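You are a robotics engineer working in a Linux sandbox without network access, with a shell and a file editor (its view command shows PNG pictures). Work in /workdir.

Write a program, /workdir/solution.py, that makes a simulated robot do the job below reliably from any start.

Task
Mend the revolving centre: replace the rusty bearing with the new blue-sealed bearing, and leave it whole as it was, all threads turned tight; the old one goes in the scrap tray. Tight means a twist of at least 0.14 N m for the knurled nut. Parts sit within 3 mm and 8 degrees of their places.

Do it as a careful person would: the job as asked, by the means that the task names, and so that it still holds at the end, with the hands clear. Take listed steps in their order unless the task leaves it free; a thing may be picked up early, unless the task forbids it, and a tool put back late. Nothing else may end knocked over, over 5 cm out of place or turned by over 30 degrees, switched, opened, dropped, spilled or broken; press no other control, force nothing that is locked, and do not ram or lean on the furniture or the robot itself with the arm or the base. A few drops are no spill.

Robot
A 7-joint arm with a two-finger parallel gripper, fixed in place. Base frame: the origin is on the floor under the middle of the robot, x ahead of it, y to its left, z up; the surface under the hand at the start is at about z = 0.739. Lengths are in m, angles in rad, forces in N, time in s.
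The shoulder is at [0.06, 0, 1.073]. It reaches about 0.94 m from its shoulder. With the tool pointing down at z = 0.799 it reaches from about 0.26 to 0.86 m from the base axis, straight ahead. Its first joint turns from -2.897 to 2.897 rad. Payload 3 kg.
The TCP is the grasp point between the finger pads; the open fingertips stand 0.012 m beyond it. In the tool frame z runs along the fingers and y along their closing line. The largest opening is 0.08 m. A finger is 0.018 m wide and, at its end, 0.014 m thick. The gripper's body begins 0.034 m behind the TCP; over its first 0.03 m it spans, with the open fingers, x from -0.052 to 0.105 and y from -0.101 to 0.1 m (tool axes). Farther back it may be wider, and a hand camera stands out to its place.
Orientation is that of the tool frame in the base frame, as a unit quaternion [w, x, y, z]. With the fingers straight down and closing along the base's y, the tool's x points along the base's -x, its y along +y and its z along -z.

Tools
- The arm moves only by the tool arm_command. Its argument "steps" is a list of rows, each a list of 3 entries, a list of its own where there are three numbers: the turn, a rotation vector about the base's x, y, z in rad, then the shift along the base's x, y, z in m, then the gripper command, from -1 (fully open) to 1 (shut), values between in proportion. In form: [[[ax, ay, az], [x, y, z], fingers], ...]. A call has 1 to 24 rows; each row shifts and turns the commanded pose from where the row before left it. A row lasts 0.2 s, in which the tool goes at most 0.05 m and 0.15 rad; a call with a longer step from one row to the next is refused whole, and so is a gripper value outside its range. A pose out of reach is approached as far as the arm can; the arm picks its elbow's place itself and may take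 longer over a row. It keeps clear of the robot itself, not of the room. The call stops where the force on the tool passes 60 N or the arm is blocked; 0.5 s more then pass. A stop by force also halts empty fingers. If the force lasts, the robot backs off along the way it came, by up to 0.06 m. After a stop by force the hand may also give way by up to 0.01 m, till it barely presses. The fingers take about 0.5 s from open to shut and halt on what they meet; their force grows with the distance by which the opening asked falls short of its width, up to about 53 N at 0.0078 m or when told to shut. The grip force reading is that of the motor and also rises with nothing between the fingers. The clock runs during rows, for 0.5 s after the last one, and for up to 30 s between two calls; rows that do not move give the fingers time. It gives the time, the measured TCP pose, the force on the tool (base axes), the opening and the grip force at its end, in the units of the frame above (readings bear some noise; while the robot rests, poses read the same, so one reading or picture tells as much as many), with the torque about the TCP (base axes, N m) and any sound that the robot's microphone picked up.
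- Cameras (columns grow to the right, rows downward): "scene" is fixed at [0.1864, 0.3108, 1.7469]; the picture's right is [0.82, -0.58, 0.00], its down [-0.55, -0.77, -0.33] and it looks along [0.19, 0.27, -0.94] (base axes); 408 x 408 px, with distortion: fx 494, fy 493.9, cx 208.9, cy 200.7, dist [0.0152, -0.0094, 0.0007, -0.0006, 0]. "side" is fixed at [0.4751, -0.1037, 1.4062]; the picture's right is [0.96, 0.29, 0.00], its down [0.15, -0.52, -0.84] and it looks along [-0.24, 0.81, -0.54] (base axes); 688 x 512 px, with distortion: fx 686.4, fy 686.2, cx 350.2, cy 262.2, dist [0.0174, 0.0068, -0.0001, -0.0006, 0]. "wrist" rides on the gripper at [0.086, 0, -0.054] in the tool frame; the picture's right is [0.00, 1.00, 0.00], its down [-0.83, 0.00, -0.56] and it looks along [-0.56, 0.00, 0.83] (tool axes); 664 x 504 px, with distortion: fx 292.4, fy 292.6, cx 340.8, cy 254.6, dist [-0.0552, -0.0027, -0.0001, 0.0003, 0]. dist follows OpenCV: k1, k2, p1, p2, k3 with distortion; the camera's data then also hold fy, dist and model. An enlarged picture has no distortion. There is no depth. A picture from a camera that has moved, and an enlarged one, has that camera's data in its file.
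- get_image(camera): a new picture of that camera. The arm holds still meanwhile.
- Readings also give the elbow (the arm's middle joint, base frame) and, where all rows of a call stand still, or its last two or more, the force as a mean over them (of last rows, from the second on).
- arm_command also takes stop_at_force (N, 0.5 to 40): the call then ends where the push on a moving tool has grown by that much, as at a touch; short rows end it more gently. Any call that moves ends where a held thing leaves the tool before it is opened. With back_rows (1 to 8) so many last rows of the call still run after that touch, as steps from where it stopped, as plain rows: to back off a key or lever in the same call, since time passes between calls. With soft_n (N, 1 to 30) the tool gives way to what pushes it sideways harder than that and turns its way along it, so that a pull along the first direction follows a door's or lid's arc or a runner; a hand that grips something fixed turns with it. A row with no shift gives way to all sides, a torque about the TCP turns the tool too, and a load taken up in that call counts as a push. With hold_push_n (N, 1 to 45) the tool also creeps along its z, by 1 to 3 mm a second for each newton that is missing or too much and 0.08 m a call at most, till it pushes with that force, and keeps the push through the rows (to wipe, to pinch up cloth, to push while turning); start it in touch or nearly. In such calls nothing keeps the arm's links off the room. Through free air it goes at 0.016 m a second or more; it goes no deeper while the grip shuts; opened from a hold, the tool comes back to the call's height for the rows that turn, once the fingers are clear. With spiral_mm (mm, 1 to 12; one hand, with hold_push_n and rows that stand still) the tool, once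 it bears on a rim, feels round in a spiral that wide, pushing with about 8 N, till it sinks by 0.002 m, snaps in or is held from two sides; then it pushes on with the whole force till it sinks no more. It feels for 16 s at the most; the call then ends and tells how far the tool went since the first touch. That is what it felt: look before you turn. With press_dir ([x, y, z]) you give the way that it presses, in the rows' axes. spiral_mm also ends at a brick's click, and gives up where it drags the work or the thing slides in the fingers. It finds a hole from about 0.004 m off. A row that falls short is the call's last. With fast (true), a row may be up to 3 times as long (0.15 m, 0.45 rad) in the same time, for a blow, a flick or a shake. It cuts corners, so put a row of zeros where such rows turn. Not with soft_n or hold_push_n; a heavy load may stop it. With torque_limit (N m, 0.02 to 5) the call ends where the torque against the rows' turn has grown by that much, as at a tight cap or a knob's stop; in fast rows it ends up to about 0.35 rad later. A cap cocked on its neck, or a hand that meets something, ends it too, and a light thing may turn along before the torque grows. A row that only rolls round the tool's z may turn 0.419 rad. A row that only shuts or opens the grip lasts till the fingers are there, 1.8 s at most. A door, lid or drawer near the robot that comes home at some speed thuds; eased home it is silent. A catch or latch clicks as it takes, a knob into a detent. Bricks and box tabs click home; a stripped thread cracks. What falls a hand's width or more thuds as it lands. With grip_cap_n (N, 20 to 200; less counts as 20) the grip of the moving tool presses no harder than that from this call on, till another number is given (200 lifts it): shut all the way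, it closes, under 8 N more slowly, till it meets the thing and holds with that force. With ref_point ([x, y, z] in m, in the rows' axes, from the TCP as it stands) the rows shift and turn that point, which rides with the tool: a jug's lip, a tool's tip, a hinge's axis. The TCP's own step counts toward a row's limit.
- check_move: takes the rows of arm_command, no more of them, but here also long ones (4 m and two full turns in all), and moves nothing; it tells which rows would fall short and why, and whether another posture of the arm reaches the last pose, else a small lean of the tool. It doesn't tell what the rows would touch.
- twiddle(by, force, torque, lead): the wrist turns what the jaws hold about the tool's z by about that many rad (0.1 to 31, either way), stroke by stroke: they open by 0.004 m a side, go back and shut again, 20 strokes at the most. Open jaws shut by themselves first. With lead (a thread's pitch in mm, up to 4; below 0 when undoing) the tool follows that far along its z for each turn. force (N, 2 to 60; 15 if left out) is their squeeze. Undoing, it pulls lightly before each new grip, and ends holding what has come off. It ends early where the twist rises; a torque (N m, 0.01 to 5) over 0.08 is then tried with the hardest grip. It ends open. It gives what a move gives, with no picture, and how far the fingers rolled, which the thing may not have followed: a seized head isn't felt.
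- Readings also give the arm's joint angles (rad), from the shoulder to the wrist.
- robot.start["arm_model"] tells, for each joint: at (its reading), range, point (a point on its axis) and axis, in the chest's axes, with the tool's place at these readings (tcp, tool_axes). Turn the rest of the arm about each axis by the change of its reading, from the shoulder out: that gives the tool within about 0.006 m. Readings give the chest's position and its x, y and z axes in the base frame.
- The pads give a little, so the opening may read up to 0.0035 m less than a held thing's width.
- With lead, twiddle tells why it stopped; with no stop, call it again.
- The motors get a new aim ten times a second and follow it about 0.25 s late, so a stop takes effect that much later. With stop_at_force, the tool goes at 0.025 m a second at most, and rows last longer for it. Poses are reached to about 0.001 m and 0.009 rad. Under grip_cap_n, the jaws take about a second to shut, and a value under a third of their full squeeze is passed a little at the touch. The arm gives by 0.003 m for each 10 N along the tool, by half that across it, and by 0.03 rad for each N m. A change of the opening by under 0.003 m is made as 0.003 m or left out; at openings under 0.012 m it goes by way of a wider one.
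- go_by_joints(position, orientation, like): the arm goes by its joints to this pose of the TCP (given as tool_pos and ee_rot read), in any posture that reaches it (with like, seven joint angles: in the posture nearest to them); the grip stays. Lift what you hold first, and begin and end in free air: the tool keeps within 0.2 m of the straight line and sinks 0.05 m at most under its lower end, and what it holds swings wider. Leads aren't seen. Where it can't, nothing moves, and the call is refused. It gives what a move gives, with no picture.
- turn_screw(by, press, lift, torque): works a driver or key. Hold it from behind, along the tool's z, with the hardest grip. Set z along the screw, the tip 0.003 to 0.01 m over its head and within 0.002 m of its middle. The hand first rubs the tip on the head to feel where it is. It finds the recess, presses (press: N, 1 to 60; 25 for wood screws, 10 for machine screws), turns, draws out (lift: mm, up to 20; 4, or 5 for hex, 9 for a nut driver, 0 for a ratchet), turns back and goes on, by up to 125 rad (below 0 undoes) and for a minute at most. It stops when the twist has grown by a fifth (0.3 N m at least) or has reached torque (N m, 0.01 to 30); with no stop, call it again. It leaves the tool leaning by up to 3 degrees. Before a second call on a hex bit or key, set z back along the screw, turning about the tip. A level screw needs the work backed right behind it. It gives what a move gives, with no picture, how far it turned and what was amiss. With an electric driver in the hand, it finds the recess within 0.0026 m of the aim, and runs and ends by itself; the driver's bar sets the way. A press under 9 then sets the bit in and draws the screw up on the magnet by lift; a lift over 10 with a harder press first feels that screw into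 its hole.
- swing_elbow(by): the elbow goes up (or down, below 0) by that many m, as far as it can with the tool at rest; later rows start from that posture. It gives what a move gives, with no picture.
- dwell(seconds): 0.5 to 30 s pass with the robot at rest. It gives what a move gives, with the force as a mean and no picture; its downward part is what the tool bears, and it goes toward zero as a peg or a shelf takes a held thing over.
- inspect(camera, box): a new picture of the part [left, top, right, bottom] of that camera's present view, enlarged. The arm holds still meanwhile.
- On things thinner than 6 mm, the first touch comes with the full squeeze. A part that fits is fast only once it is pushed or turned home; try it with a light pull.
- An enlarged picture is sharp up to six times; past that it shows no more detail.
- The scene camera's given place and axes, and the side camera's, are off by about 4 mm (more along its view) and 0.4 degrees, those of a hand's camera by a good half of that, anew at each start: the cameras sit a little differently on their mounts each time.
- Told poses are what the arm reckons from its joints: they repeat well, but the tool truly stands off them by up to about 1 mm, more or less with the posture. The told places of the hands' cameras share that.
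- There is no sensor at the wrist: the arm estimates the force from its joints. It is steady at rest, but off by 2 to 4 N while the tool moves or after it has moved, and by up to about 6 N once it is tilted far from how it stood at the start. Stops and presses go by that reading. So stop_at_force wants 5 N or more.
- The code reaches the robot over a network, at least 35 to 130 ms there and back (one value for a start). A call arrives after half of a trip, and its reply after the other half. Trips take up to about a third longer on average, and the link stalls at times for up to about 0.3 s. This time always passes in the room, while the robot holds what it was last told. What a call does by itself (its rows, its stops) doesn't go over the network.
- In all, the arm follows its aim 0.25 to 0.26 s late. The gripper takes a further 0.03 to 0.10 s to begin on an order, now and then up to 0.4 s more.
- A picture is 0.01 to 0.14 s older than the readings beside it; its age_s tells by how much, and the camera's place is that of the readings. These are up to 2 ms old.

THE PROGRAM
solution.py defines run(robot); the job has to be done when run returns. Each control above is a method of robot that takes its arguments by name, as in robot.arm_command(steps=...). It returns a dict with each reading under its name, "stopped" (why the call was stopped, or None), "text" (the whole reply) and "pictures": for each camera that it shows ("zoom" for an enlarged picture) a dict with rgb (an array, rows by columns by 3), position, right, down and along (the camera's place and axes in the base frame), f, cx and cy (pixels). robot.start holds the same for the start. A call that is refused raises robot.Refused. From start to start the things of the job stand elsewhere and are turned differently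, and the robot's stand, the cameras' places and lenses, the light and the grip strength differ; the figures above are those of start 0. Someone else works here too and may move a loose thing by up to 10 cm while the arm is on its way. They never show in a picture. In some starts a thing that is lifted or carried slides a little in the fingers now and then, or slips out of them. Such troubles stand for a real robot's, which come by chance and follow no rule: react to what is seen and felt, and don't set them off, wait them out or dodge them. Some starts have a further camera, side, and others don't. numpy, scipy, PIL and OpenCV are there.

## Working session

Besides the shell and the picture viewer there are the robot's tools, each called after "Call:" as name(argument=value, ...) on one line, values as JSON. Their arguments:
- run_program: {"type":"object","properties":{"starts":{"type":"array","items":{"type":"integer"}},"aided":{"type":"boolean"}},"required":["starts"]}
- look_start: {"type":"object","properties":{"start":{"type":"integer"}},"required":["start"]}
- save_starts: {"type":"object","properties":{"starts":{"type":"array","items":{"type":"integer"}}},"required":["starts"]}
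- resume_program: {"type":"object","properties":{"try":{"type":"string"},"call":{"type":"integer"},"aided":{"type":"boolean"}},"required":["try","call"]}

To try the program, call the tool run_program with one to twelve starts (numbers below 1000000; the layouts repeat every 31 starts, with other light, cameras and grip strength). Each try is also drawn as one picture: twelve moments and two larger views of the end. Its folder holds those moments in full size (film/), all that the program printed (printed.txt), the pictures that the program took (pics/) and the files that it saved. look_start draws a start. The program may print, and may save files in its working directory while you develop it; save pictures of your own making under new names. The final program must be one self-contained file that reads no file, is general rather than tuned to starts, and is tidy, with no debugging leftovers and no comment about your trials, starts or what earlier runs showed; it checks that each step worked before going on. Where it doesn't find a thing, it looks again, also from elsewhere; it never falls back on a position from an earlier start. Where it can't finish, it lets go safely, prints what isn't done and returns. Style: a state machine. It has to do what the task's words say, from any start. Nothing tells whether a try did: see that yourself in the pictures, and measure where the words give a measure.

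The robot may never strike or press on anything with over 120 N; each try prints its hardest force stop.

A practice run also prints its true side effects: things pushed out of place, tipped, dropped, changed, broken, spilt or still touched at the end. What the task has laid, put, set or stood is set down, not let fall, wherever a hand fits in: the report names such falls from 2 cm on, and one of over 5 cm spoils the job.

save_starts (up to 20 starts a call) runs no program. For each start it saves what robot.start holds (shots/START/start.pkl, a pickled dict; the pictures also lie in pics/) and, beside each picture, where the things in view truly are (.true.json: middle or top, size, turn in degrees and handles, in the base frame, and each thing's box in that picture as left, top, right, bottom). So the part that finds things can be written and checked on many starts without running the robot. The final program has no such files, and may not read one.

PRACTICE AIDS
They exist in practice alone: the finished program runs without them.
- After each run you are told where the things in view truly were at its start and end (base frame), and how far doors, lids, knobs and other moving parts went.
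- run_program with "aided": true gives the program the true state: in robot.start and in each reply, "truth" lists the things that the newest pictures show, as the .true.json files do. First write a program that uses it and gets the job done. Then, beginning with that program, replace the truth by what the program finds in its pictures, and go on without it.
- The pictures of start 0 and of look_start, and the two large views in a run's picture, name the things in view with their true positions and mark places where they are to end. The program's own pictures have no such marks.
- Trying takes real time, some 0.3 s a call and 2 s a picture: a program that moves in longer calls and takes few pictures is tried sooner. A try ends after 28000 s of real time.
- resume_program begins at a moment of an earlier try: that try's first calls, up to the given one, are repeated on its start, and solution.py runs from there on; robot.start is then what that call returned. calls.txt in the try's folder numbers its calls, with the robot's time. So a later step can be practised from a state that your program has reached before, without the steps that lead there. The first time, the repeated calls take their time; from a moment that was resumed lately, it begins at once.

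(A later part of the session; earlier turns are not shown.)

```bash
cd /workdir && cat src/40_bench.py
```

```text
# ------------------------------------------------------------------------------------------- bench

Grasp = namedtuple("Grasp", "pose width opening")
OVER_PARTS = 0.1    # height of the TCP at which the fingers clear any part that stands on the table


class Bench:
    """What is known about the things on the table, and the plans that follow from it."""

    def __init__(self):
        self.fixture = None     # the origin lies on the table, under the spindle
        self.tray = None
        self.leaflet = None
        self.places = {}        # poses of the parts that are neither held nor lost
        self.bare_table = []    # views, each with its mask of bare table
        self.too_far = []       # poses that the arm has failed to reach

    @property
    def table(self):
        return self.fixture.p[2]

    def things(self, but=None):
        things = [(FIXTURE, self.fixture), (SPINDLE, self.fixture), (TRAY_WALLS, self.tray),
                  (LEAFLET, self.leaflet and self.leaflet @ LEAFLET_SHEET)]
        things += [(part.shape, pose) for part, pose in self.places.items() if part is not but]
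        return [(shape, pose) for shape, pose in things if pose is not None]

    def on_spindle(self, part, pose):
        offset = pose.p - self.fixture.p
        centred = length(offset[:2]) < 0.45 * part.shape.radius
        return centred and pose.tilt < 0.6 and part.seat - 6 * MM < offset[2] < 120 * MM

    def shape_at(self, part, pose):
        """A part's shape, with the spindle in it if that is where it is."""
        if self.on_spindle(part, pose):
            return part.shape.on_shaft(self.table + SPINDLE.height - pose.p[2])
        return part.shape

    def on_seat(self, part, pose):
        """Whether a part sits square on the spindle, at the start of its seat or farther down."""
        return self.on_spindle(part, pose) and pose.tilt < 0.1 and pose.p[2] < self.table + part.free + 1.5 * MM

    def in_tray(self, part, pose):
        x, y, z = self.tray.local(pose(part.shape.middle))
        return abs(x) < 0.05 and abs(y) < 0.035 and z < 0.02 and pose.tilt < 0.15

    def landing(self, part, pose):
        """Where a part comes to rest if it falls straight down."""
        if length((pose.p - self.fixture.p)[:2]) < 8 * MM:
            rest = part.seat if part in (HEAD, SPACER) else min(part.free, pose.p[2] - self.table)
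            return Pose(self.fixture.p + rest * UP)
        return Pose(pose.p * FLAT + self.table * UP)

    def distance(self, points, but=None):
        """Distance of each point from the nearest thing, one part left aside."""
        return np.min([shape.distance(pose.local(points)) for shape, pose in self.things(but)], 0)

    def possible(self, part, pose):
        """Whether a part can rest like this: on the spindle, on the table or against a thing, but not in one."""
        middle = pose(part.shape.middle)
        lowest = pose(part.shape.hulls()[0])[:, 2].min() - self.table
        if length((pose.p - self.fixture.p)[:2]) < 0.015:
            return self.on_spindle(part, pose)
        others = np.array([place(other.shape.middle) for other, place in self.places.items() if other is not part])
        if len(others) and part.shape.distance(pose.local(others)).min() < 0:
            return False
        gap = self.distance(middle[None], but=part)[0]
        return gap > -5 * MM and (abs(lowest) < 0.015 or 0 < lowest < 0.08 and gap < part.shape.size + 0.005)

    def room(self, hand, opening, but=None):
        """Clearance of the hand's body, which is known less well, or of its fingers if that is less."""
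        body = hand(BODY_POINTS)
        fingers = self.distance(hand(both_fingers(FINGER_POINTS, opening)), but).min()
        above = body[:, 2].min() - self.table - 4 * MM
        if min(fingers, above) < 0:
            return min(fingers, above)
        return min(fingers, above, self.distance(body, but).min() - 4 * MM)

    def reachable(self, hand):
        return within_reach(hand) and not any(
            length((hand.p - pose.p)[:2]) < 0.01 and length(turn_vector(hand.R @ pose.R.T)) < 0.08
            for pose in self.too_far)

    def way(self, start, goal, opening, load=()):
        """The lowest way between two poses that passes over everything; load: points that the hand holds."""
        points = np.vstack([BODY_POINTS[::2], both_fingers(FINGER_POINTS, opening), *load])
        level = min(start.p[2], goal.p[2])
        if length((goal.p - start.p)[:2]) > 0.05:
            level = max(level, self.table + OVER_PARTS)
        if length((goal.p - start.p)[:2]) > 5 * MM or length(turn_vector(goal.R @ start.R.T)) > 0.06:
            while level < self.table + 0.24 and any(
                    self.distance(pose(points)).min() < 5 * MM or pose(points)[:, 2].min() < self.table + 5 * MM
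                    for pose in between(start.raised_to(level), goal.raised_to(level), 0.012)):
                level += 8 * MM
        return [start.raised_to(level), goal.raised_to(level), goal]

    def map_table(self, view):
        """Note where a view shows bare table: the smooth patch that reaches round the fixture."""
        steep = np.hypot(*view.gradient(1.0))
        smooth = (steep < max(60.0, 6 * np.percentile(steep, 25))) & ~view.hidden
        smooth = cv2.erode(smooth.astype(np.uint8), None)
        _, labels, stats, _ = cv2.connectedComponentsWithStats(smooth, connectivity=4)
        around = self.fixture.p + grid(0.25, 0.25, 0, 0.01)
        largest = 1 + np.argsort(-stats[1:, cv2.CC_STAT_AREA])[:5]
        bare = labels == max(largest, key=lambda label: view.lookup(labels == label, around).sum())
        bare = cv2.morphologyEx(bare.astype(np.uint8), cv2.MORPH_CLOSE, np.ones((7, 7))) > 0
        self.bare_table.append((view, bare))

    def strays(self, part):
        """Places where the last view of the table shows edges of all directions that no other thing accounts for."""
        view, bare = self.bare_table[-1]
        table = bare.astype(np.uint8)
        odd = (cv2.fillConvexPoly(table, cv2.convexHull(cv2.findNonZero(table)), 1) > 0) & ~view.hidden
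        for shape, pose in self.things(but=part):
            odd &= ~view.silhouette(shape.hulls(), pose, 3)
        gx, gy = view.gradient(1.0)
        weight, blur = odd / (gx * gx + gy * gy + 300 ** 2), 0.6 * part.shape.size * view.scale(self.fixture.p)
        xx, xy, yy = (cv2.GaussianBlur(weight * g, (0, 0), blur) for g in (gx * gx, gx * gy, gy * gy))
        spots = self.fixture.p + grid(0.7, 0.7, 0, 6 * MM) + part.shape.size / 2 * UP
        strength = view.lookup((xx + yy) / 2 - np.hypot((xx - yy) / 2, xy), spots)
        for _ in range(6):
            if strength.max() > 0.02:
                spot = spots[np.argmax(strength)]
                strength[length(spots - spot) < 0.03] = 0
                yield spot

    def nooks(self):
        """Places in the tray and round the fixture, where a part doesn't stand out from the table."""
        return [*self.tray(np.array(list(product((-35, 0, 35), (-18, 18), [12]))) * MM),
                *self.fixture(([65, 55, 0] * circle(10) + 15 * UP) * MM)]

    def viewpoints(self, part, pose):
        """Poses of the hand from which its camera sees a part from near by."""
        top = pose(part.shape.middle) * FLAT + pose(part.shape.hulls()[0])[:, 2].max() * UP
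        if self.on_spindle(part, pose):
            over = self.fixture.p * FLAT + max(top[2] + 0.025, self.table + SPINDLE.height + 0.02) * UP
            yield from (hand_pose(over, roll) for roll in (0.0, 1.0, -1.0))
            return
        for roll in (0.0, 1.0, -1.0, 2.0, 2.9):
            hands = (hand_pose(top + rise * UP - back * heading(azimuth(top)), roll)
                     for rise, back in product((0.035, 0.07, 0.11, 0.17), (0, 0.03, 0.06, 0.09, 0.13, -0.05))
                     if abs(back) < rise)
            hand = next((hand for hand in hands if self.reachable(hand) and self.room(hand, WIDE_OPEN) > 0.012), None)
            if hand:
                yield hand

    def grasps(self, part, pose):
        """Ways to take a loose part across its diameter, as (cost, pose of the hand, width)."""
        lowest = pose(part.shape.hulls()[0])[:, 2].min()
        middle = pose(0.035 * UP if part is HEAD else part.shape.middle)
        if pose.tilt < 0.1:
            rolls = np.arange(ROLL_RANGE[0], ROLL_RANGE[1] + 0.3, 0.2)
        else:
            along = np.arctan2(pose.axis[1], pose.axis[0]) - azimuth(middle)
            rolls = wrap(along + np.array([0, np.pi]), np.mean(ROLL_RANGE))
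        for roll, lean, aside in product(rolls, np.arange(-7, 8) * 0.1, (0, 4 * MM, -4 * MM)):
            hand = hand_pose(middle, roll, lean)
            pitch = np.arctan2(pose.axis @ hand.R[:, 0], -pose.axis @ hand.axis)
            width, depth = part.width, part.grip - pose.local(middle)[2]
            if part is not HEAD:
                pitch = wrap(2 * pitch) / 2
            elif abs(pitch) > 0.08:
                width, depth = 2 * part.shape.radius, 7 * MM
            over_floor = (9 * MM * abs(np.sin(lean)) + aside * np.sin(lean) + lowest + MM - middle[2]) / np.cos(lean)
            depth = max(depth, FINGERTIP + over_floor)
            cost = (pitch if pitch > 0 else -1.7 * pitch) + 0.03 * abs(roll) + 60 * abs(aside)
            yield cost, hand @ Pose([-aside, 0, -depth]), width

    def plan_grasp(self, part):
        """The squarest grasp that has room, or None."""
        pose = self.places[part]
        if self.on_spindle(part, pose) and pose.tilt < 0.1:
            return Grasp(hand_pose(pose(part.grip * UP)), part.width, part.width + 0.014)
        best, lowest_cost = None, np.inf
        for cost, hand, width in sorted(self.grasps(part, pose), key=lambda grasp: grasp[0]):
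            if cost >= lowest_cost:
                break
            if not self.reachable(hand) or part.shape.distance(pose.local(hand(BODY_POINTS))).min() < 2 * MM:
                continue
            for play, penalty in ((0.016, 0.0), (0.007, 0.05)):
                room = self.room(hand, width + play, part)
                total = cost + penalty + 40 * max(0.0, 8 * MM - room)
                if room > 0.5 * MM and total < lowest_cost:
                    best, lowest_cost = Grasp(hand, width, width + play), total
        return best

    def plan_drag(self, part, opening):
        """A pose of the hand with the edge of a fingertip in a part's bore, and a shift to more room."""
        pose = self.places[part]
        middle = pose(part.shape.middle)
        top = middle + UP / max(2 * np.cos(pose.tilt) / part.shape.height, np.sin(pose.tilt) / part.shape.radius)
        edge = np.array([9 * MM, opening / 2 + 7 * MM, -FINGERTIP])
        hooks = [hand_pose(top, roll, lean) @ Pose(edge * [np.sign(lean), side, 1])
                 for roll, lean, side in product(np.arange(*ROLL_RANGE, 0.2), (-0.35, -0.22, 0.22, 0.35), (-1, 1))]

        def room(hand):
            return min(self.room(hand, opening, part), 0.01) if self.reachable(hand) else -1.0

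        def ease(shift):
            gaps = self.distance(np.linspace(middle, middle + shift, 6), part)
            if gaps[1:].min() < min(gaps[0], part.shape.radius):
                return -1.0
            return min(gaps[-1], 0.08) - max(0.0, length((middle + shift - SHOULDER)[:2]) - 0.76)

        hooks = sorted((hook for hook in hooks if room(hook) > MM), key=room, reverse=True)
        shifts = [shift for shift in (*0.05 * circle(16), *0.025 * circle(16)) if ease(shift) > ease(0 * shift)]
        return next(((hook, shift) for shift, hook in product(sorted(shifts, key=ease, reverse=True), hooks[:20])
                     if all(room(hook.shifted(share * shift)) > MM for share in (1, 0.66, 0.33))), None)

    def bare_share(self, spots, radius):
        """For each spot, how much of the table round it has been seen bare."""
        patch = spots[:, None] + radius * np.vstack([circle(16), 0.5 * circle(8), np.zeros(3)])
        return np.any([view.lookup(mask, patch) for view, mask in self.bare_table], 0).mean(1)

    def parking_spots(self, part, near):
        """Free places on the table where the hand can work from any side, near and roomy ones first."""
        spots = self.fixture.p + grid(0.4, 0.4, 0, 0.02)
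        reach = length((spots - SHOULDER)[:, :2])
        free = (self.bare_share(spots, 0.05) == 1) & (0.45 < reach) & (reach < 0.73)
        free &= (length(spots - self.fixture.p) > 0.145) & (azimuth(spots.T) < MAST[0] - 0.15)
        free &= self.distance(spots + 0.01 * UP) > part.shape.radius + 0.045
        for other, pose in self.places.items():
            if HEAD in (part, other):
                free &= length((spots - pose.p)[:, :2]) > 0.15
        if part is HEAD:
            free &= length(spots - self.tray.p) > 0.16
        spots = spots[free]
        return spots[np.argsort(length((spots - near)[:, :2]) - 0.3 * self.bare_share(spots, 0.2))]

    def plan_set_down(self, part, hold, opening, spots, roll):
        """A pose of the hand that rests the held part, as upright as it can, on one of the spots."""
        pitch = np.arctan2(hold.axis[0], -hold.axis[2])
        rolls = sorted(np.r_[roll, np.arange(*ROLL_RANGE, 0.3)], key=lambda r: abs(r - roll))
        reaching = sorted(np.linspace(-0.52, 0.52, 14), key=abs)
        for lean in (*np.linspace(pitch, 0, int(abs(pitch) / 0.08) + 1), *reaching):
            for spot, r in product(spots, rolls):
                hand = hand_pose(spot, r, lean)
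                held = hand @ hold
                rim = min(held(part.shape.hulls()[0]), key=lambda point: point[2])
                righted = held.turned(swing(held.axis, UP), rim)
                if 0.72 < held.axis[2] < 0.99 and part.shape.distance(righted.local(hand(BODY_POINTS))).min() < 0:
                    break
                hand = hand.shifted(spot - held(part.shape.middle) * FLAT - rim * UP)
                tips = hand(both_fingers(FINGER_POINTS, opening))[:, 2].min()
                hand = hand.shifted(max(0.0, spot[2] - tips) * UP)
                if hand(BODY_POINTS)[:, 2].min() < self.table + 5 * MM:
                    break
                if self.reachable(hand) and self.room(hand.shifted(4 * MM * UP), opening) > 3 * MM:
                    return hand
        return None
```

```bash
cd /workdir && cat src/50_job.py
```

```text
# --------------------------------------------------------------------------------------------- job

class Goal(Enum):
    PARKED = "take off the"
    SCRAPPED = "lay in the scrap tray the"
    FITTED = "fit the"


class State(Enum):
    SURVEY = auto()
    LOCATE = auto()
    SEARCH = auto()
    GRIP = auto()
    DRAG = auto()
    UNSCREW = auto()
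    PULL_OFF = auto()
    SET_DOWN = auto()
    OFFER_UP = auto()
    PRESS_HOME = auto()
    RUN_DOWN = auto()
    TIGHTEN = auto()
    LET_GO = auto()
    SLIPPED = auto()
    WITHDRAW = auto()
    GIVE_UP = auto()
    DONE = auto()


STEPS = ([(part, Goal.PARKED) for part in (HEAD, NUT, RED, SPACER)] + [(RUSTY, Goal.SCRAPPED)]
         + [(part, Goal.FITTED) for part in (BLUE, SPACER, RED, NUT, HEAD)] + [(RUSTY, Goal.SCRAPPED)])
TRIES_PER_STEP = 20
ROUGH_TABLE = 0.739
# The camera to use; the hand's reach, its angle from the direction of the work, and its roll.
LOOKOUTS = [("wrist", 0.55, -0.1, 0.0), ("wrist", 0.55, 0.3, -0.3), ("scene", 0.38, -0.9, 0.0),
            ("wrist", 0.42, 0.0, 0.0), ("wrist", 0.7, -0.25, 1.3), ("wrist", 0.7, 0.25, -1.3)]
NUT_PITCH = 1 * MM
NUT_TWIST = 0.14    # N m
TIGHT_CHECKS = 2    # the arm's estimate of the twist is rough
SEATED = 1.6 * MM


def leaning_poses(part, middle, most):
    """Poses of a part round its middle, with its axis up to so many degrees from the vertical."""
    tilts, count = ((15, 30, 50, 70, 90, 113), 72) if part is HEAD else ((15, 30, 50, 70, 90), 30)
    cones = [np.cos(tilt) * UP + np.sin(tilt) * circle(int(np.sin(tilt) * count) + 2)
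             for tilt in np.radians(tilts) if tilt <= np.radians(most)]
    return [Pose(middle, swing(UP, axis)) @ Pose(-part.shape.middle) for axis in np.vstack([UP, *cones])]


def right_way_up(part, pose, up=UP):
    """Rings are alike on both faces: count the lower one as the foot."""
    if part is not HEAD and pose.axis @ up < 0:
        return pose @ Pose(part.shape.height * UP, turn([np.pi, 0, 0]))
    return pose


class Job:
    """The state machine. Each state is a method that does its work and returns the next state."""

    def __init__(self, robot):
        self.robot = robot
        self.arm = Arm(robot)
        self.eyes = Eyes(robot, self.arm)
        self.bench = Bench()
        self.steps = list(STEPS)
        self.past = []          # the states so far, the present one last
        self.tries = 0
        self.hold = None        # pose of the held part in the tool frame
        self.ruled_out = []     # places that a search gave for the part in work and a closer look has disproved
        self.unloaded = self.arm.force  # the force reading when nothing pushed on the hand
        self.touched = set()    # the parts that the fingers have closed on
        self.laid_down = set()  # the parts that were set down, not let fall
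        self.found_tight = 0    # how many times in a row the nut has been found tight

    @property
    def part(self):
        return self.steps[0][0]

    @property
    def goal(self):
        return self.steps[0][1]

    def run(self):
        state = State.SURVEY
        while state is not State.DONE:
            self.past.append(state)
            try:
                state = getattr(self, state.name.lower())()
            except Dropped:
                state = State.SLIPPED
            except Blocked:
                state = State.DONE if state is State.GIVE_UP else State.SEARCH
            except (Failure, ValueError, self.robot.Refused) as trouble:
                print(f"Stopping: {trouble}")
                state = State.DONE if state is State.GIVE_UP else State.GIVE_UP
        for part, goal in dict.fromkeys(self.steps):
            print(f"Not done: {goal.value} {part.name}.")

    def count_try(self):
        self.tries += 1
        if self.tries > TRIES_PER_STEP:
            raise Failure(f"too many tries with the {self.part.name}")

    # ---- states

    def survey(self):
        """Find the fixture with the head on it, the tray, the leaflet and the new bearing."""
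        bench = self.bench
        self.arm.set_jaws(0.05)
        if not any(self.eyes.calibrate() for camera in self.lookouts() if camera == "wrist"):
            raise Failure("the hand camera doesn't see the finger pads")
        self.arm.set_jaws(WIDE_OPEN)
        for camera in self.lookouts():
            view = self.eyes.look(camera=camera)
            bench.fixture = bench.fixture or self.find_fixture(view, camera)
            if bench.fixture is None:
                continue
            for part in (HEAD, NUT, RED, SPACER, RUSTY):
                bench.places[part] = Pose(bench.fixture.p + part.seat * UP)
            bench.tray = bench.tray or self.find_tray(view)
            bench.leaflet = bench.leaflet or self.find_leaflet(view)
            bench.map_table(view)
            if BLUE not in bench.places:
                self.choose(BLUE, self.fits_lying(BLUE, bench.strays(BLUE), camera))
            if bench.tray and bench.leaflet and BLUE in bench.places and len(bench.bare_table) >= 2:
                break
        if bench.tray is None:
            raise Failure("the revolving centre or the scrap tray isn't to be seen")
        return State.LOCATE

    def locate(self):
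        """Measure where the part in work is, and decide what it needs."""
        part, bench = self.part, self.bench
        self.count_try()
        before = bench.places.get(part)
        pose = self.measure(part)
        if pose is None:
            return State.SEARCH
        height = pose.p[2] - bench.table
        if self.goal is Goal.PARKED:
            done = abs(height) < 3 * MM and pose.tilt < 0.1 and length(pose.p - bench.fixture.p) > 0.12
        elif self.goal is Goal.SCRAPPED:
            done = part in self.laid_down and self.check_tray() and bench.in_tray(part, pose)
        else:
            done = bench.on_seat(part, pose) and height < part.seat + SEATED
            if part is NUT and bench.on_seat(part, pose) and not (done and self.found_tight >= TIGHT_CHECKS):
                if height < part.seat + SEATED:
                    return State.TIGHTEN
                if self.past[-3] is not State.RUN_DOWN or before.p[2] - pose.p[2] > 0.5 * MM:
                    return State.RUN_DOWN
        if not done:
            return State.GRIP
        self.steps.pop(0)
        self.tries = 0
        return State.LOCATE if self.steps else State.WITHDRAW

    def search(self):
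        """Look over the table, from one place after another, for the part in work and whatever has moved."""
        part, bench = self.part, self.bench
        self.count_try()
        unchecked = [other for other, pose in bench.places.items() if not bench.on_spindle(other, pose)]
        for camera in self.lookouts():
            view = self.eyes.look(camera=camera)
            if camera == "wrist":
                bench.tray = self.find_tray(view) or bench.tray
                bench.leaflet = self.find_leaflet(view) or bench.leaflet
            bench.map_table(view)
            for other in list(unchecked):
                spots = chain([bench.places[other](other.shape.middle)], bench.strays(other))
                if self.choose(other, self.fits_lying(other, spots, camera)):
                    unchecked.remove(other)
            if self.hold:
                self.measure_hold()
                return State.SET_DOWN
            lying = self.fits_lying(part, chain(bench.strays(part), bench.nooks()), camera)
            if part in bench.places or self.choose(part, chain(self.fits_along_spindle(part, camera), lying)):
                return State.LOCATE
        if not self.ruled_out:
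            raise Failure(f"the {part.name} isn't to be found")
        self.ruled_out = []
        return State.SEARCH

    def grip(self):
        part, arm, bench = self.part, self.arm, self.bench
        pose, grasp = bench.places[part], bench.plan_grasp(part)
        if grasp is None:
            return State.DRAG
        self.travel(grasp.pose.shifted(0.022 * UP), grasp.opening)
        arm.settle()
        if arm.feel(grasp.pose, 5 * MM) and length(arm.pose.p - grasp.pose.p) > 2.5 * MM:
            self.let_go()
            return State.SEARCH
        self.touched.add(part)
        self.laid_down.discard(part)
        self.unloaded = arm.force
        if not arm.shut(grasp.width):
            return State.LET_GO
        self.hold = arm.pose.inverse() @ right_way_up(part, bench.places.pop(part), -arm.pose.axis)
        seen = self.measure_hold()
        if bench.on_spindle(part, pose):
            if not seen:
                return State.LET_GO
            if not bench.on_seat(part, pose):
                return State.PULL_OFF
            return State.UNSCREW if part is NUT else State.PRESS_HOME if self.goal is Goal.FITTED else State.PULL_OFF
        return State.OFFER_UP if self.goal is Goal.FITTED and self.held_square() else State.SET_DOWN

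    def drag(self):
        """Draw a part that the fingers can't get round out into the open with one fingertip."""
        part, arm, bench = self.part, self.arm, self.bench
        for opening in (WIDE_OPEN, 0.024):
            plan = bench.plan_drag(part, opening)
            if plan:
                break
        else:
            if self.goal is Goal.SCRAPPED and bench.in_tray(part, bench.places[part]):
                print(f"The {part.name} stays in the scrap tray as it fell.")
                self.laid_down.add(part)
                return State.LOCATE
            raise Failure(f"the hand can't get at the {part.name}")
        hook, shift = plan
        self.travel(hook.shifted(0.012 * UP), opening)
        arm.settle()
        arm.feel(hook.shifted(-4.5 * MM * UP), 2 * MM)
        start = arm.pose
        arm.feel(arm.aim.shifted(shift), 5 * MM, 15)
        bench.places[part] = bench.places[part].shifted((arm.pose.p - start.p) * FLAT)
        arm.move(arm.pose.shifted(0.04 * UP))
        return State.LOCATE

    def unscrew(self):
        """Undo the nut stroke by stroke, till it follows a light pull."""
        arm = self.arm
        self.found_tight = 0
        for _ in range(16):
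            rise = (ROLL_RANGE[1] - roll_of(arm.aim)) / (2 * np.pi) * NUT_PITCH
            arm.roll_to(ROLL_RANGE[1])
            start, before = arm.aim, arm.pose.p[2]
            if self.held_height() > NUT.free - 2.5 * MM:
                arm.move(start.shifted(3.5 * MM * UP))
                if arm.pose.p[2] - before > 2 * MM:
                    return State.PULL_OFF
            arm.jaws, arm.held_width = NUT.width + 0.012, None
            arm.move(start.shifted(rise * UP * (self.held_height() < NUT.free)))
            arm.roll_to(ROLL_RANGE[0])
            if not arm.shut(NUT.width):
                break
        return State.LET_GO

    def pull_off(self):
        part, arm = self.part, self.arm
        if part is not NUT and not self.work_along(part.free):
            return State.LET_GO
        if arm.feel(arm.aim.shifted((self.over_spindle() - self.held_height()) * UP), 5 * MM, 15):
            return State.LET_GO
        return State.SET_DOWN

    def set_down(self):
        """Rest the held part in the tray if it belongs there, else on a free place of the table."""
        part, arm, bench = self.part, self.arm, self.bench
        for _ in range(3):
            hand = self.plan_set_down()
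            self.travel(hand.shifted((0.04 if part is RUSTY else 0.012) * UP))
            tray, hold = bench.tray, self.hold
            seen = self.measure_hold()
            if hold.axis @ self.hold.axis < np.cos(0.3):
                continue
            if part is not RUSTY or self.check_tray() and length(bench.tray.p - tray.p) < 0.012:
                break
        planned, lowest = ((hand @ pose)(part.shape.hulls()[0])[:, 2].min() for pose in (hold, self.hold))
        rest = hand.shifted((planned - lowest - 1.5 * MM) * UP)
        for _ in range(2):
            arm.feel(rest)
            if arm.pose.p[2] - rest.p[2] < (6 * MM if seen else 0.018):
                self.laid_down.add(part)
                return State.LET_GO
        return State.SEARCH

    def offer_up(self):
        """Bring the held part over the spindle, line it up, and lower it to the start of its seat."""
        part, arm = self.part, self.arm
        self.travel(self.lined_up(self.over_spindle()))
        if not (self.measure_hold() and self.held_square()):
            return State.SET_DOWN
        arm.move(self.lined_up(self.over_spindle() - 2 * MM))
        arm.settle()
        self.unloaded = arm.force
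        arm.feel(self.lined_up(part.free - (1.5 * MM if part is NUT else 0)), 1.5 * MM if part is NUT else 3 * MM, 7)
        return State.LET_GO if part is NUT else State.PRESS_HOME

    def press_home(self):
        self.work_along(self.part.seat)
        return State.LET_GO

    def run_down(self):
        """Spin the nut down its thread with a light grip, to a little short of its seat."""
        arm, bench = self.arm, self.bench
        height = bench.places[NUT].p[2] - bench.table
        arm.set_jaws(NUT.width + 0.012)
        self.hold = Pose(NUT.grip * UP, turn([0, np.pi, 0]))
        while height > NUT.seat + 0.35 * NUT_PITCH:
            stroke = min(np.ptp(ROLL_RANGE), ((height - NUT.seat) / NUT_PITCH - 0.25) * 2 * np.pi)
            arm.roll_to(ROLL_RANGE[1])
            arm.move(hand_pose(bench.fixture.p + (height + NUT.grip) * UP, ROLL_RANGE[1]))
            if not arm.shut(NUT.width, 5 * MM):
                break
            arm.move(arm.aim.shifted(-MM * UP))
            arm.roll_to(ROLL_RANGE[1] - stroke)
            arm.set_jaws(NUT.width + 0.012)
            height -= stroke / (2 * np.pi) * NUT_PITCH
        arm.roll_to(0.0)
        return State.LET_GO

    def tighten(self):
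        """Turn the nut home. Then wind the wrist up against it, and measure the twist that letting go releases."""
        arm = self.arm
        arm.set_jaws(NUT.width + 0.008)
        arm.move(hand_pose(self.bench.fixture.p + (NUT.seat + NUT.grip) * UP, roll_of(arm.aim)))
        arm.settle()
        arm.twiddle(by=2 * np.pi, force=30, torque=2 * NUT_TWIST, lead=NUT_PITCH / MM)
        arm.roll_to(0.8)
        arm.roll_to(0.2)
        arm.shut(NUT.width)
        slack = arm.twist
        for _ in range(12):
            arm.roll_to(roll_of(arm.aim) - 0.015)
            if arm.twist - slack > 2 * NUT_TWIST:
                break
        wound = arm.twist
        arm.set_jaws(NUT.width + 0.012)
        tight = min(wound - slack, wound - arm.twist) > 1.15 * NUT_TWIST
        self.found_tight = self.found_tight + 1 if tight else 0
        return State.LET_GO

    def let_go(self):
        """Take the load off the hand, open it and draw it straight up, to where it has room to open wide."""
        arm = self.arm
        if self.hold:
            arm.move(arm.pose)
            self.bench.places[self.part] = arm.pose @ self.hold
        self.hold = None
        arm.set_jaws(min(WIDE_OPEN, max(arm.opening, self.part.width) + 0.01))
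        arm.move(arm.aim.shifted(0.044 * UP))
        return State.LOCATE

    def slipped(self):
        """The part has left the fingers: it is looked for under the hand first."""
        print(f"The {self.part.name} slipped out of the fingers.")
        if self.hold:
            self.bench.places[self.part] = self.bench.landing(self.part, self.arm.pose @ self.hold)
        self.hold = None
        return State.LET_GO

    def withdraw(self):
        next(self.lookouts())
        print("The revolving centre is mended.")
        return State.DONE

    def give_up(self):
        """Rest what the hand holds on whatever is under it, let go and draw back."""
        arm = self.arm
        arm.held_width = None
        if self.hold:
            arm.feel(arm.aim.shifted(-self.held_height() * UP))
            self.let_go()
        next(self.lookouts())
        return State.DONE

    # ---- moving

    def travel(self, goal, opening=None):
        """Take the hand, and what it holds, over the things on the table to a pose. It feels its way down."""
        arm, bench = self.arm, self.bench
        arm.jaws = opening or arm.jaws
        *way, over, _ = bench.way(arm.aim, goal, opening or arm.opening, self.load())
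        low = goal.raised_to(min(over.p[2], bench.table + OVER_PARTS))
        stopped = arm.move(*way, over, low) or low.p[2] > goal.p[2] and arm.feel(goal, 5 * MM, 12)
        if stopped == "out of reach":
            bench.too_far.append(goal)
        if stopped:
            raise Blocked

    def lookouts(self):
        """Stand the arm so that a camera has the table in view, and name it; in one way after another."""
        arm, bench = self.arm, self.bench
        scene = View(self.eyes.lenses["scene"])
        middle = azimuth(bench.fixture.p if bench.fixture else scene.on_level(scene.middle, ROUGH_TABLE))
        for camera, reach, aside, roll in LOOKOUTS:
            hand = hand_pose(SHOULDER + reach * heading(min(middle + aside, MAST[0])) - 0.015 * UP, roll)
            if bench.fixture and arm.pose.p[2] < hand.p[2] - 0.03:
                arm.move(*bench.way(arm.aim, hand, arm.opening, self.load()))
            arm.swing_to(hand)
            yield camera

    def load(self):
        return [self.hold(self.part.shape.hulls()[0])] if self.hold else []

    def held_height(self):
        return (self.arm.pose @ self.hold).p[2] - self.bench.table

    def held_square(self):
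        """Whether the part sits in the hand as it must to go onto the spindle."""
        return self.hold.tilt < 0.07 and abs(self.hold.p[0]) < 5 * MM and abs(self.hold.p[2] - self.part.grip) < 5 * MM

    def over_spindle(self):
        """Height at which the foot of the held part is clear of the spindle and what is on it."""
        return (NUT.seat + NUT.shape.height if self.part is HEAD else SPINDLE.height) + 7 * MM

    def lined_up(self, height):
        """The pose of the hand that has the held part upright on the spindle's axis, at this height."""
        hand = hand_pose(self.bench.fixture.p)
        hand = hand.turned(swing((hand @ self.hold).axis, UP), hand.p)
        return hand.shifted(self.bench.fixture.p + height * UP - (hand @ self.hold).p)

    def work_along(self, height):
        """Ease the held part up or down its seat. Twisting it to and fro keeps the force low; it ends twisted back."""
        arm = self.arm
        way = 1 if height > self.part.seat else -1
        marks = [self.held_height()]
        for _ in range(40):
            load = arm.force - self.unloaded
            against, left = -way * load[2], way * (height - marks[-1])
            there, twisted = left < 0.7 * MM and (way > 0 or against > 9), roll_of(arm.aim) > 0.2
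            if there and not twisted:
                return True
            if not there and (left < -1.5 * MM or len(marks) > 5 and way * (marks[-1] - marks[-6]) < MM):
                break
            step = 0.0 if there else np.clip((16 - against) * 0.3 * MM, 0, 4 * MM)
            give = 0.08 * MM * (load - np.clip(load, -4, 4)) * FLAT
            twist = turn((-0.55 if twisted else 0.55) * UP)
            swerve = arm.pose.turned(twist, (arm.pose @ self.hold).p).p - arm.pose.p
            goal = Pose(arm.aim.p + swerve + give + way * step * UP, twist @ arm.aim.R)
            if arm.follow(between(arm.aim, goal, 0.01)):
                break
            marks.append(self.held_height())
        return False

    # ---- looking

    def find_fixture(self, view, camera):
        """The green thing that has the head standing on it."""
        green = view.coloured("green")
        spots = view.blobs(green, ROUGH_TABLE + 0.015, 0.07, 0.2)
        for spot in sorted(spots, key=lambda spot: length(spot - SHOULDER))[:3]:
            guesses = [Pose(spot - 0.015 * UP, turn(yaw * UP)) for yaw in np.arange(0, np.pi, 0.25)]
            covers = [hull + HEAD.seat * UP for hull in HEAD.shape.hulls()]
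            rough = match_colour(view, green, FIXTURE.hulls()[:2], guesses, covers)
            if rough.score < 0.55:
                continue
            head = Pose(rough.pose.p + HEAD.seat * UP)
            close = self.eyes.look(head(HEAD.shape.middle), 0.06, camera)
            fit = match(HEAD.shape, close, [head], grid(0.02, 0.02, 0.018), [0.01] * 3 + [0] * 3)
            if fit.score > 0.5:
                found = Pose(fit.pose.p - HEAD.seat * UP, rough.pose.R)
                return Pose(found.p, match_colour(view, green, FIXTURE.hulls()[:2], [found], covers).pose.R)
        return None

    def find_tray(self, view):
        red = view.coloured("red")
        spots = view.blobs(red, self.bench.table + 0.03, 0.1, 0.3)
        for _ in range(2):
            guesses = [Pose(spot * FLAT + self.bench.table * UP, turn(yaw * UP))
                       for spot, yaw in product(spots, np.arange(0, np.pi, 0.25))]
            fit = match_colour(view, red, [TRAY_HULL], guesses)
            spots = [fit.pose.p] if fit.pose else []
        return fit.pose if fit.score > 0.65 else None

    def find_leaflet(self, view):
        """The leaflet, which faces the robot more or less, is known by its green drawings."""
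        green, middle = view.coloured("green"), LEAFLET_GREENS[0].mean(0)
        guesses = [Pose(spot, turn((azimuth(spot) - yaw) * UP)) @ Pose(-middle) for yaw in np.arange(0.3, 2.8, 0.07)
                   for spot in view.blobs(green, self.bench.table + middle[2], 0.07, 0.2)
                   if 0.09 < length(spot - self.bench.fixture.p) < 0.38]
        fit = match_colour(view, green, LEAFLET_GREENS, guesses, [LEAFLET_DISC])
        return fit.pose if fit.score > 0.5 else None

    def check_tray(self):
        """Find the tray again from where the hand is."""
        tray = self.find_tray(self.eyes.look())
        self.bench.tray = tray or self.bench.tray
        return tray is not None

    def fits_lying(self, part, spots, camera):
        """Look closely at one spot after another for a part that may lie in any way."""
        shape = part.shape
        poses = leaning_poses(part, np.zeros(3), 180)
        levels = [self.bench.table - pose(shape.hulls()[0])[:, 2].min() for pose in poses]
        for spot in spots:
            if self.eyes.box(camera, spot, shape.size):
                view = self.eyes.look(spot, shape.size + 0.022, camera)
                guesses = [pose.shifted(view.on_level(view.project(spot), z)) for pose, z in zip(poses, levels)]
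                yield view, match(shape, view, guesses, grid(0.024, 0.024, 0), LOOSE)

    def fits_along_spindle(self, part, camera):
        """Look for a part anywhere along the spindle, square or askew."""
        half = (NUT.seat + NUT.shape.height - part.seat) / 2
        middle = self.bench.fixture.p + (part.seat + half) * UP + part.shape.middle
        view = self.eyes.look(middle, part.shape.size + half + 0.005, camera)
        guesses = leaning_poses(part, middle, 30)
        yield view, match(self.bench.shape_at(part, guesses[0]), view, guesses, grid(0.006, 0.006, half), LOOSE)

    def fits_near_by(self, part, pose, persist):
        """Go near to where a part should be and look at it from one side after another."""
        bench, middle = self.bench, pose(part.shape.middle)
        for hand in bench.viewpoints(part, pose):
            self.travel(hand, WIDE_OPEN)
            view = self.eyes.look(middle, part.shape.size + 0.012)
            if bench.on_spindle(part, pose):
                fit = self.match_on_spindle(part, view, Pose(bench.fixture.p * FLAT + pose.p[2] * UP))
            else:
                fit = match(part.shape, view, [pose, Pose(middle * FLAT + bench.table * UP)], NEAR_BY, LOOSE)
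            yield view, fit
            if fit.score < 0.25 and not persist:
                return

    def choose(self, part, fits, enough=SURE_FIT):
        """Note the best plausible fit as the part's place; one that is good enough ends the looking."""
        best = Fit(None, GOOD_FIT)
        for view, fit in fits:
            pose = right_way_up(part, fit.pose)
            if fit.score > best.score and self.plausible(part, pose, view):
                best = Fit(pose, fit.score)
            if best.score > enough:
                break
        if best.pose:
            self.bench.places[part] = best.pose
        return best.pose

    def plausible(self, part, pose, view):
        """Whether the place is possible, hasn't been disproved, and shows a blue seal only if it should."""
        shape = part.shape
        if part is self.part and any(length(spot - pose(shape.middle)) < 0.01 for spot in self.ruled_out):
            return False
        face = shape.height * (pose.local(view.camera.p)[2] > 0) * UP
        blue = view.lookup(view.coloured("blue"), pose(0.75 * shape.radius * circle(24) + face)).mean()
        return self.bench.possible(part, pose) and (blue > 0.2) == (part is BLUE)

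    def measure(self, part):
        """Measure a part's pose from near by. Forgets its place if it isn't there."""
        believed = self.bench.places.get(part)
        if believed is None:
            return None
        searched = self.past[-2] is State.SEARCH
        pose = self.choose(part, self.fits_near_by(part, believed, searched), SURE_FIT if searched else GOOD_FIT)
        if pose:
            self.ruled_out = []
        else:
            del self.bench.places[part]
            self.ruled_out += [believed(part.shape.middle)] if searched else []
        return pose

    def match_on_spindle(self, part, view, guess):
        """Fit a part near the spindle's axis. One that is still untouched also corrects the spindle's place."""
        bench, shape = self.bench, self.bench.shape_at(part, guess)
        tilt = 0.01 if part in self.touched else 0.0
        fit = match(shape, view, [guess], NEAR_BY, [0.01, 0.01, 0.01, tilt, tilt, 0])
        if part in self.touched and fit.score < SURE_FIT:
            askew = match(shape, view, leaning_poses(part, guess(shape.middle), 30), grid(0.006, 0.006, 0.009), LOOSE)
            if askew.score > fit.score + 0.12 and askew.pose.tilt > 0.05:
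                return askew
        if part is NUT:
            # Its knurled outline tells its distance poorly, but its thread centres it.
            centred = match(shape, view, [guess], grid(0, 0, 0.009, 0.5 * MM), [1e-4, 1e-4, 0.01, 0, 0, 0])
            return centred if centred.score > fit.score - 0.12 else fit
        if part not in self.touched and fit.score > GOOD_FIT:
            error = fit.pose.p - part.seat * UP - bench.fixture.p
            bench.fixture = bench.fixture.shifted(error if part is HEAD else 0.6 * error.clip(-2 * MM, 2 * MM))
        return fit

    def measure_hold(self):
        """Measure how the part sits between the fingers, where it may have slid and turned."""
        held = self.arm.pose @ self.hold
        shape = self.bench.shape_at(self.part, held)
        view = self.eyes.look(held(shape.middle), shape.size + 0.008)
        pitch = np.arctan2(self.hold.axis[0], self.hold.axis[2])
        square = Pose(self.hold.p * [1, 0, 1], turn([0, pitch, 0]))
        guesses = [view.tool @ square.turned(turn([0, by, 0]), 8 * MM * UP) for by in np.arange(-22, 23) * 0.07]
        fit = match(shape, view, guesses, grid(0.015, 0, 0.015) @ view.tool.R.T, [0.01, 3e-4, 0.01, 0.003, 0.1, 0])
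        seen = fit.score > (FAINT_FIT if length(fit.pose.p - held.p) < 1.5 * MM else GOOD_FIT)
        if seen:
            self.hold = view.tool.inverse() @ right_way_up(self.part, fit.pose, -view.tool.axis)
        return seen

    def plan_set_down(self):
        arm, bench = self.arm, self.bench
        if self.part is RUSTY:
            spots = bench.tray(np.array(sorted(grid(0.024, 0.012, 0, 0.012), key=length)) + TRAY_FLOOR * UP)
        else:
            spots = bench.parking_spots(self.part, arm.pose.p)[:30:3]
        hand = bench.plan_set_down(self.part, self.hold, arm.opening + 0.012, spots, roll_of(arm.aim))
        if hand is None:
            raise Failure(f"there is no room to set the {self.part.name} down")
        return hand


def run(robot):
    Job(robot).run()
```

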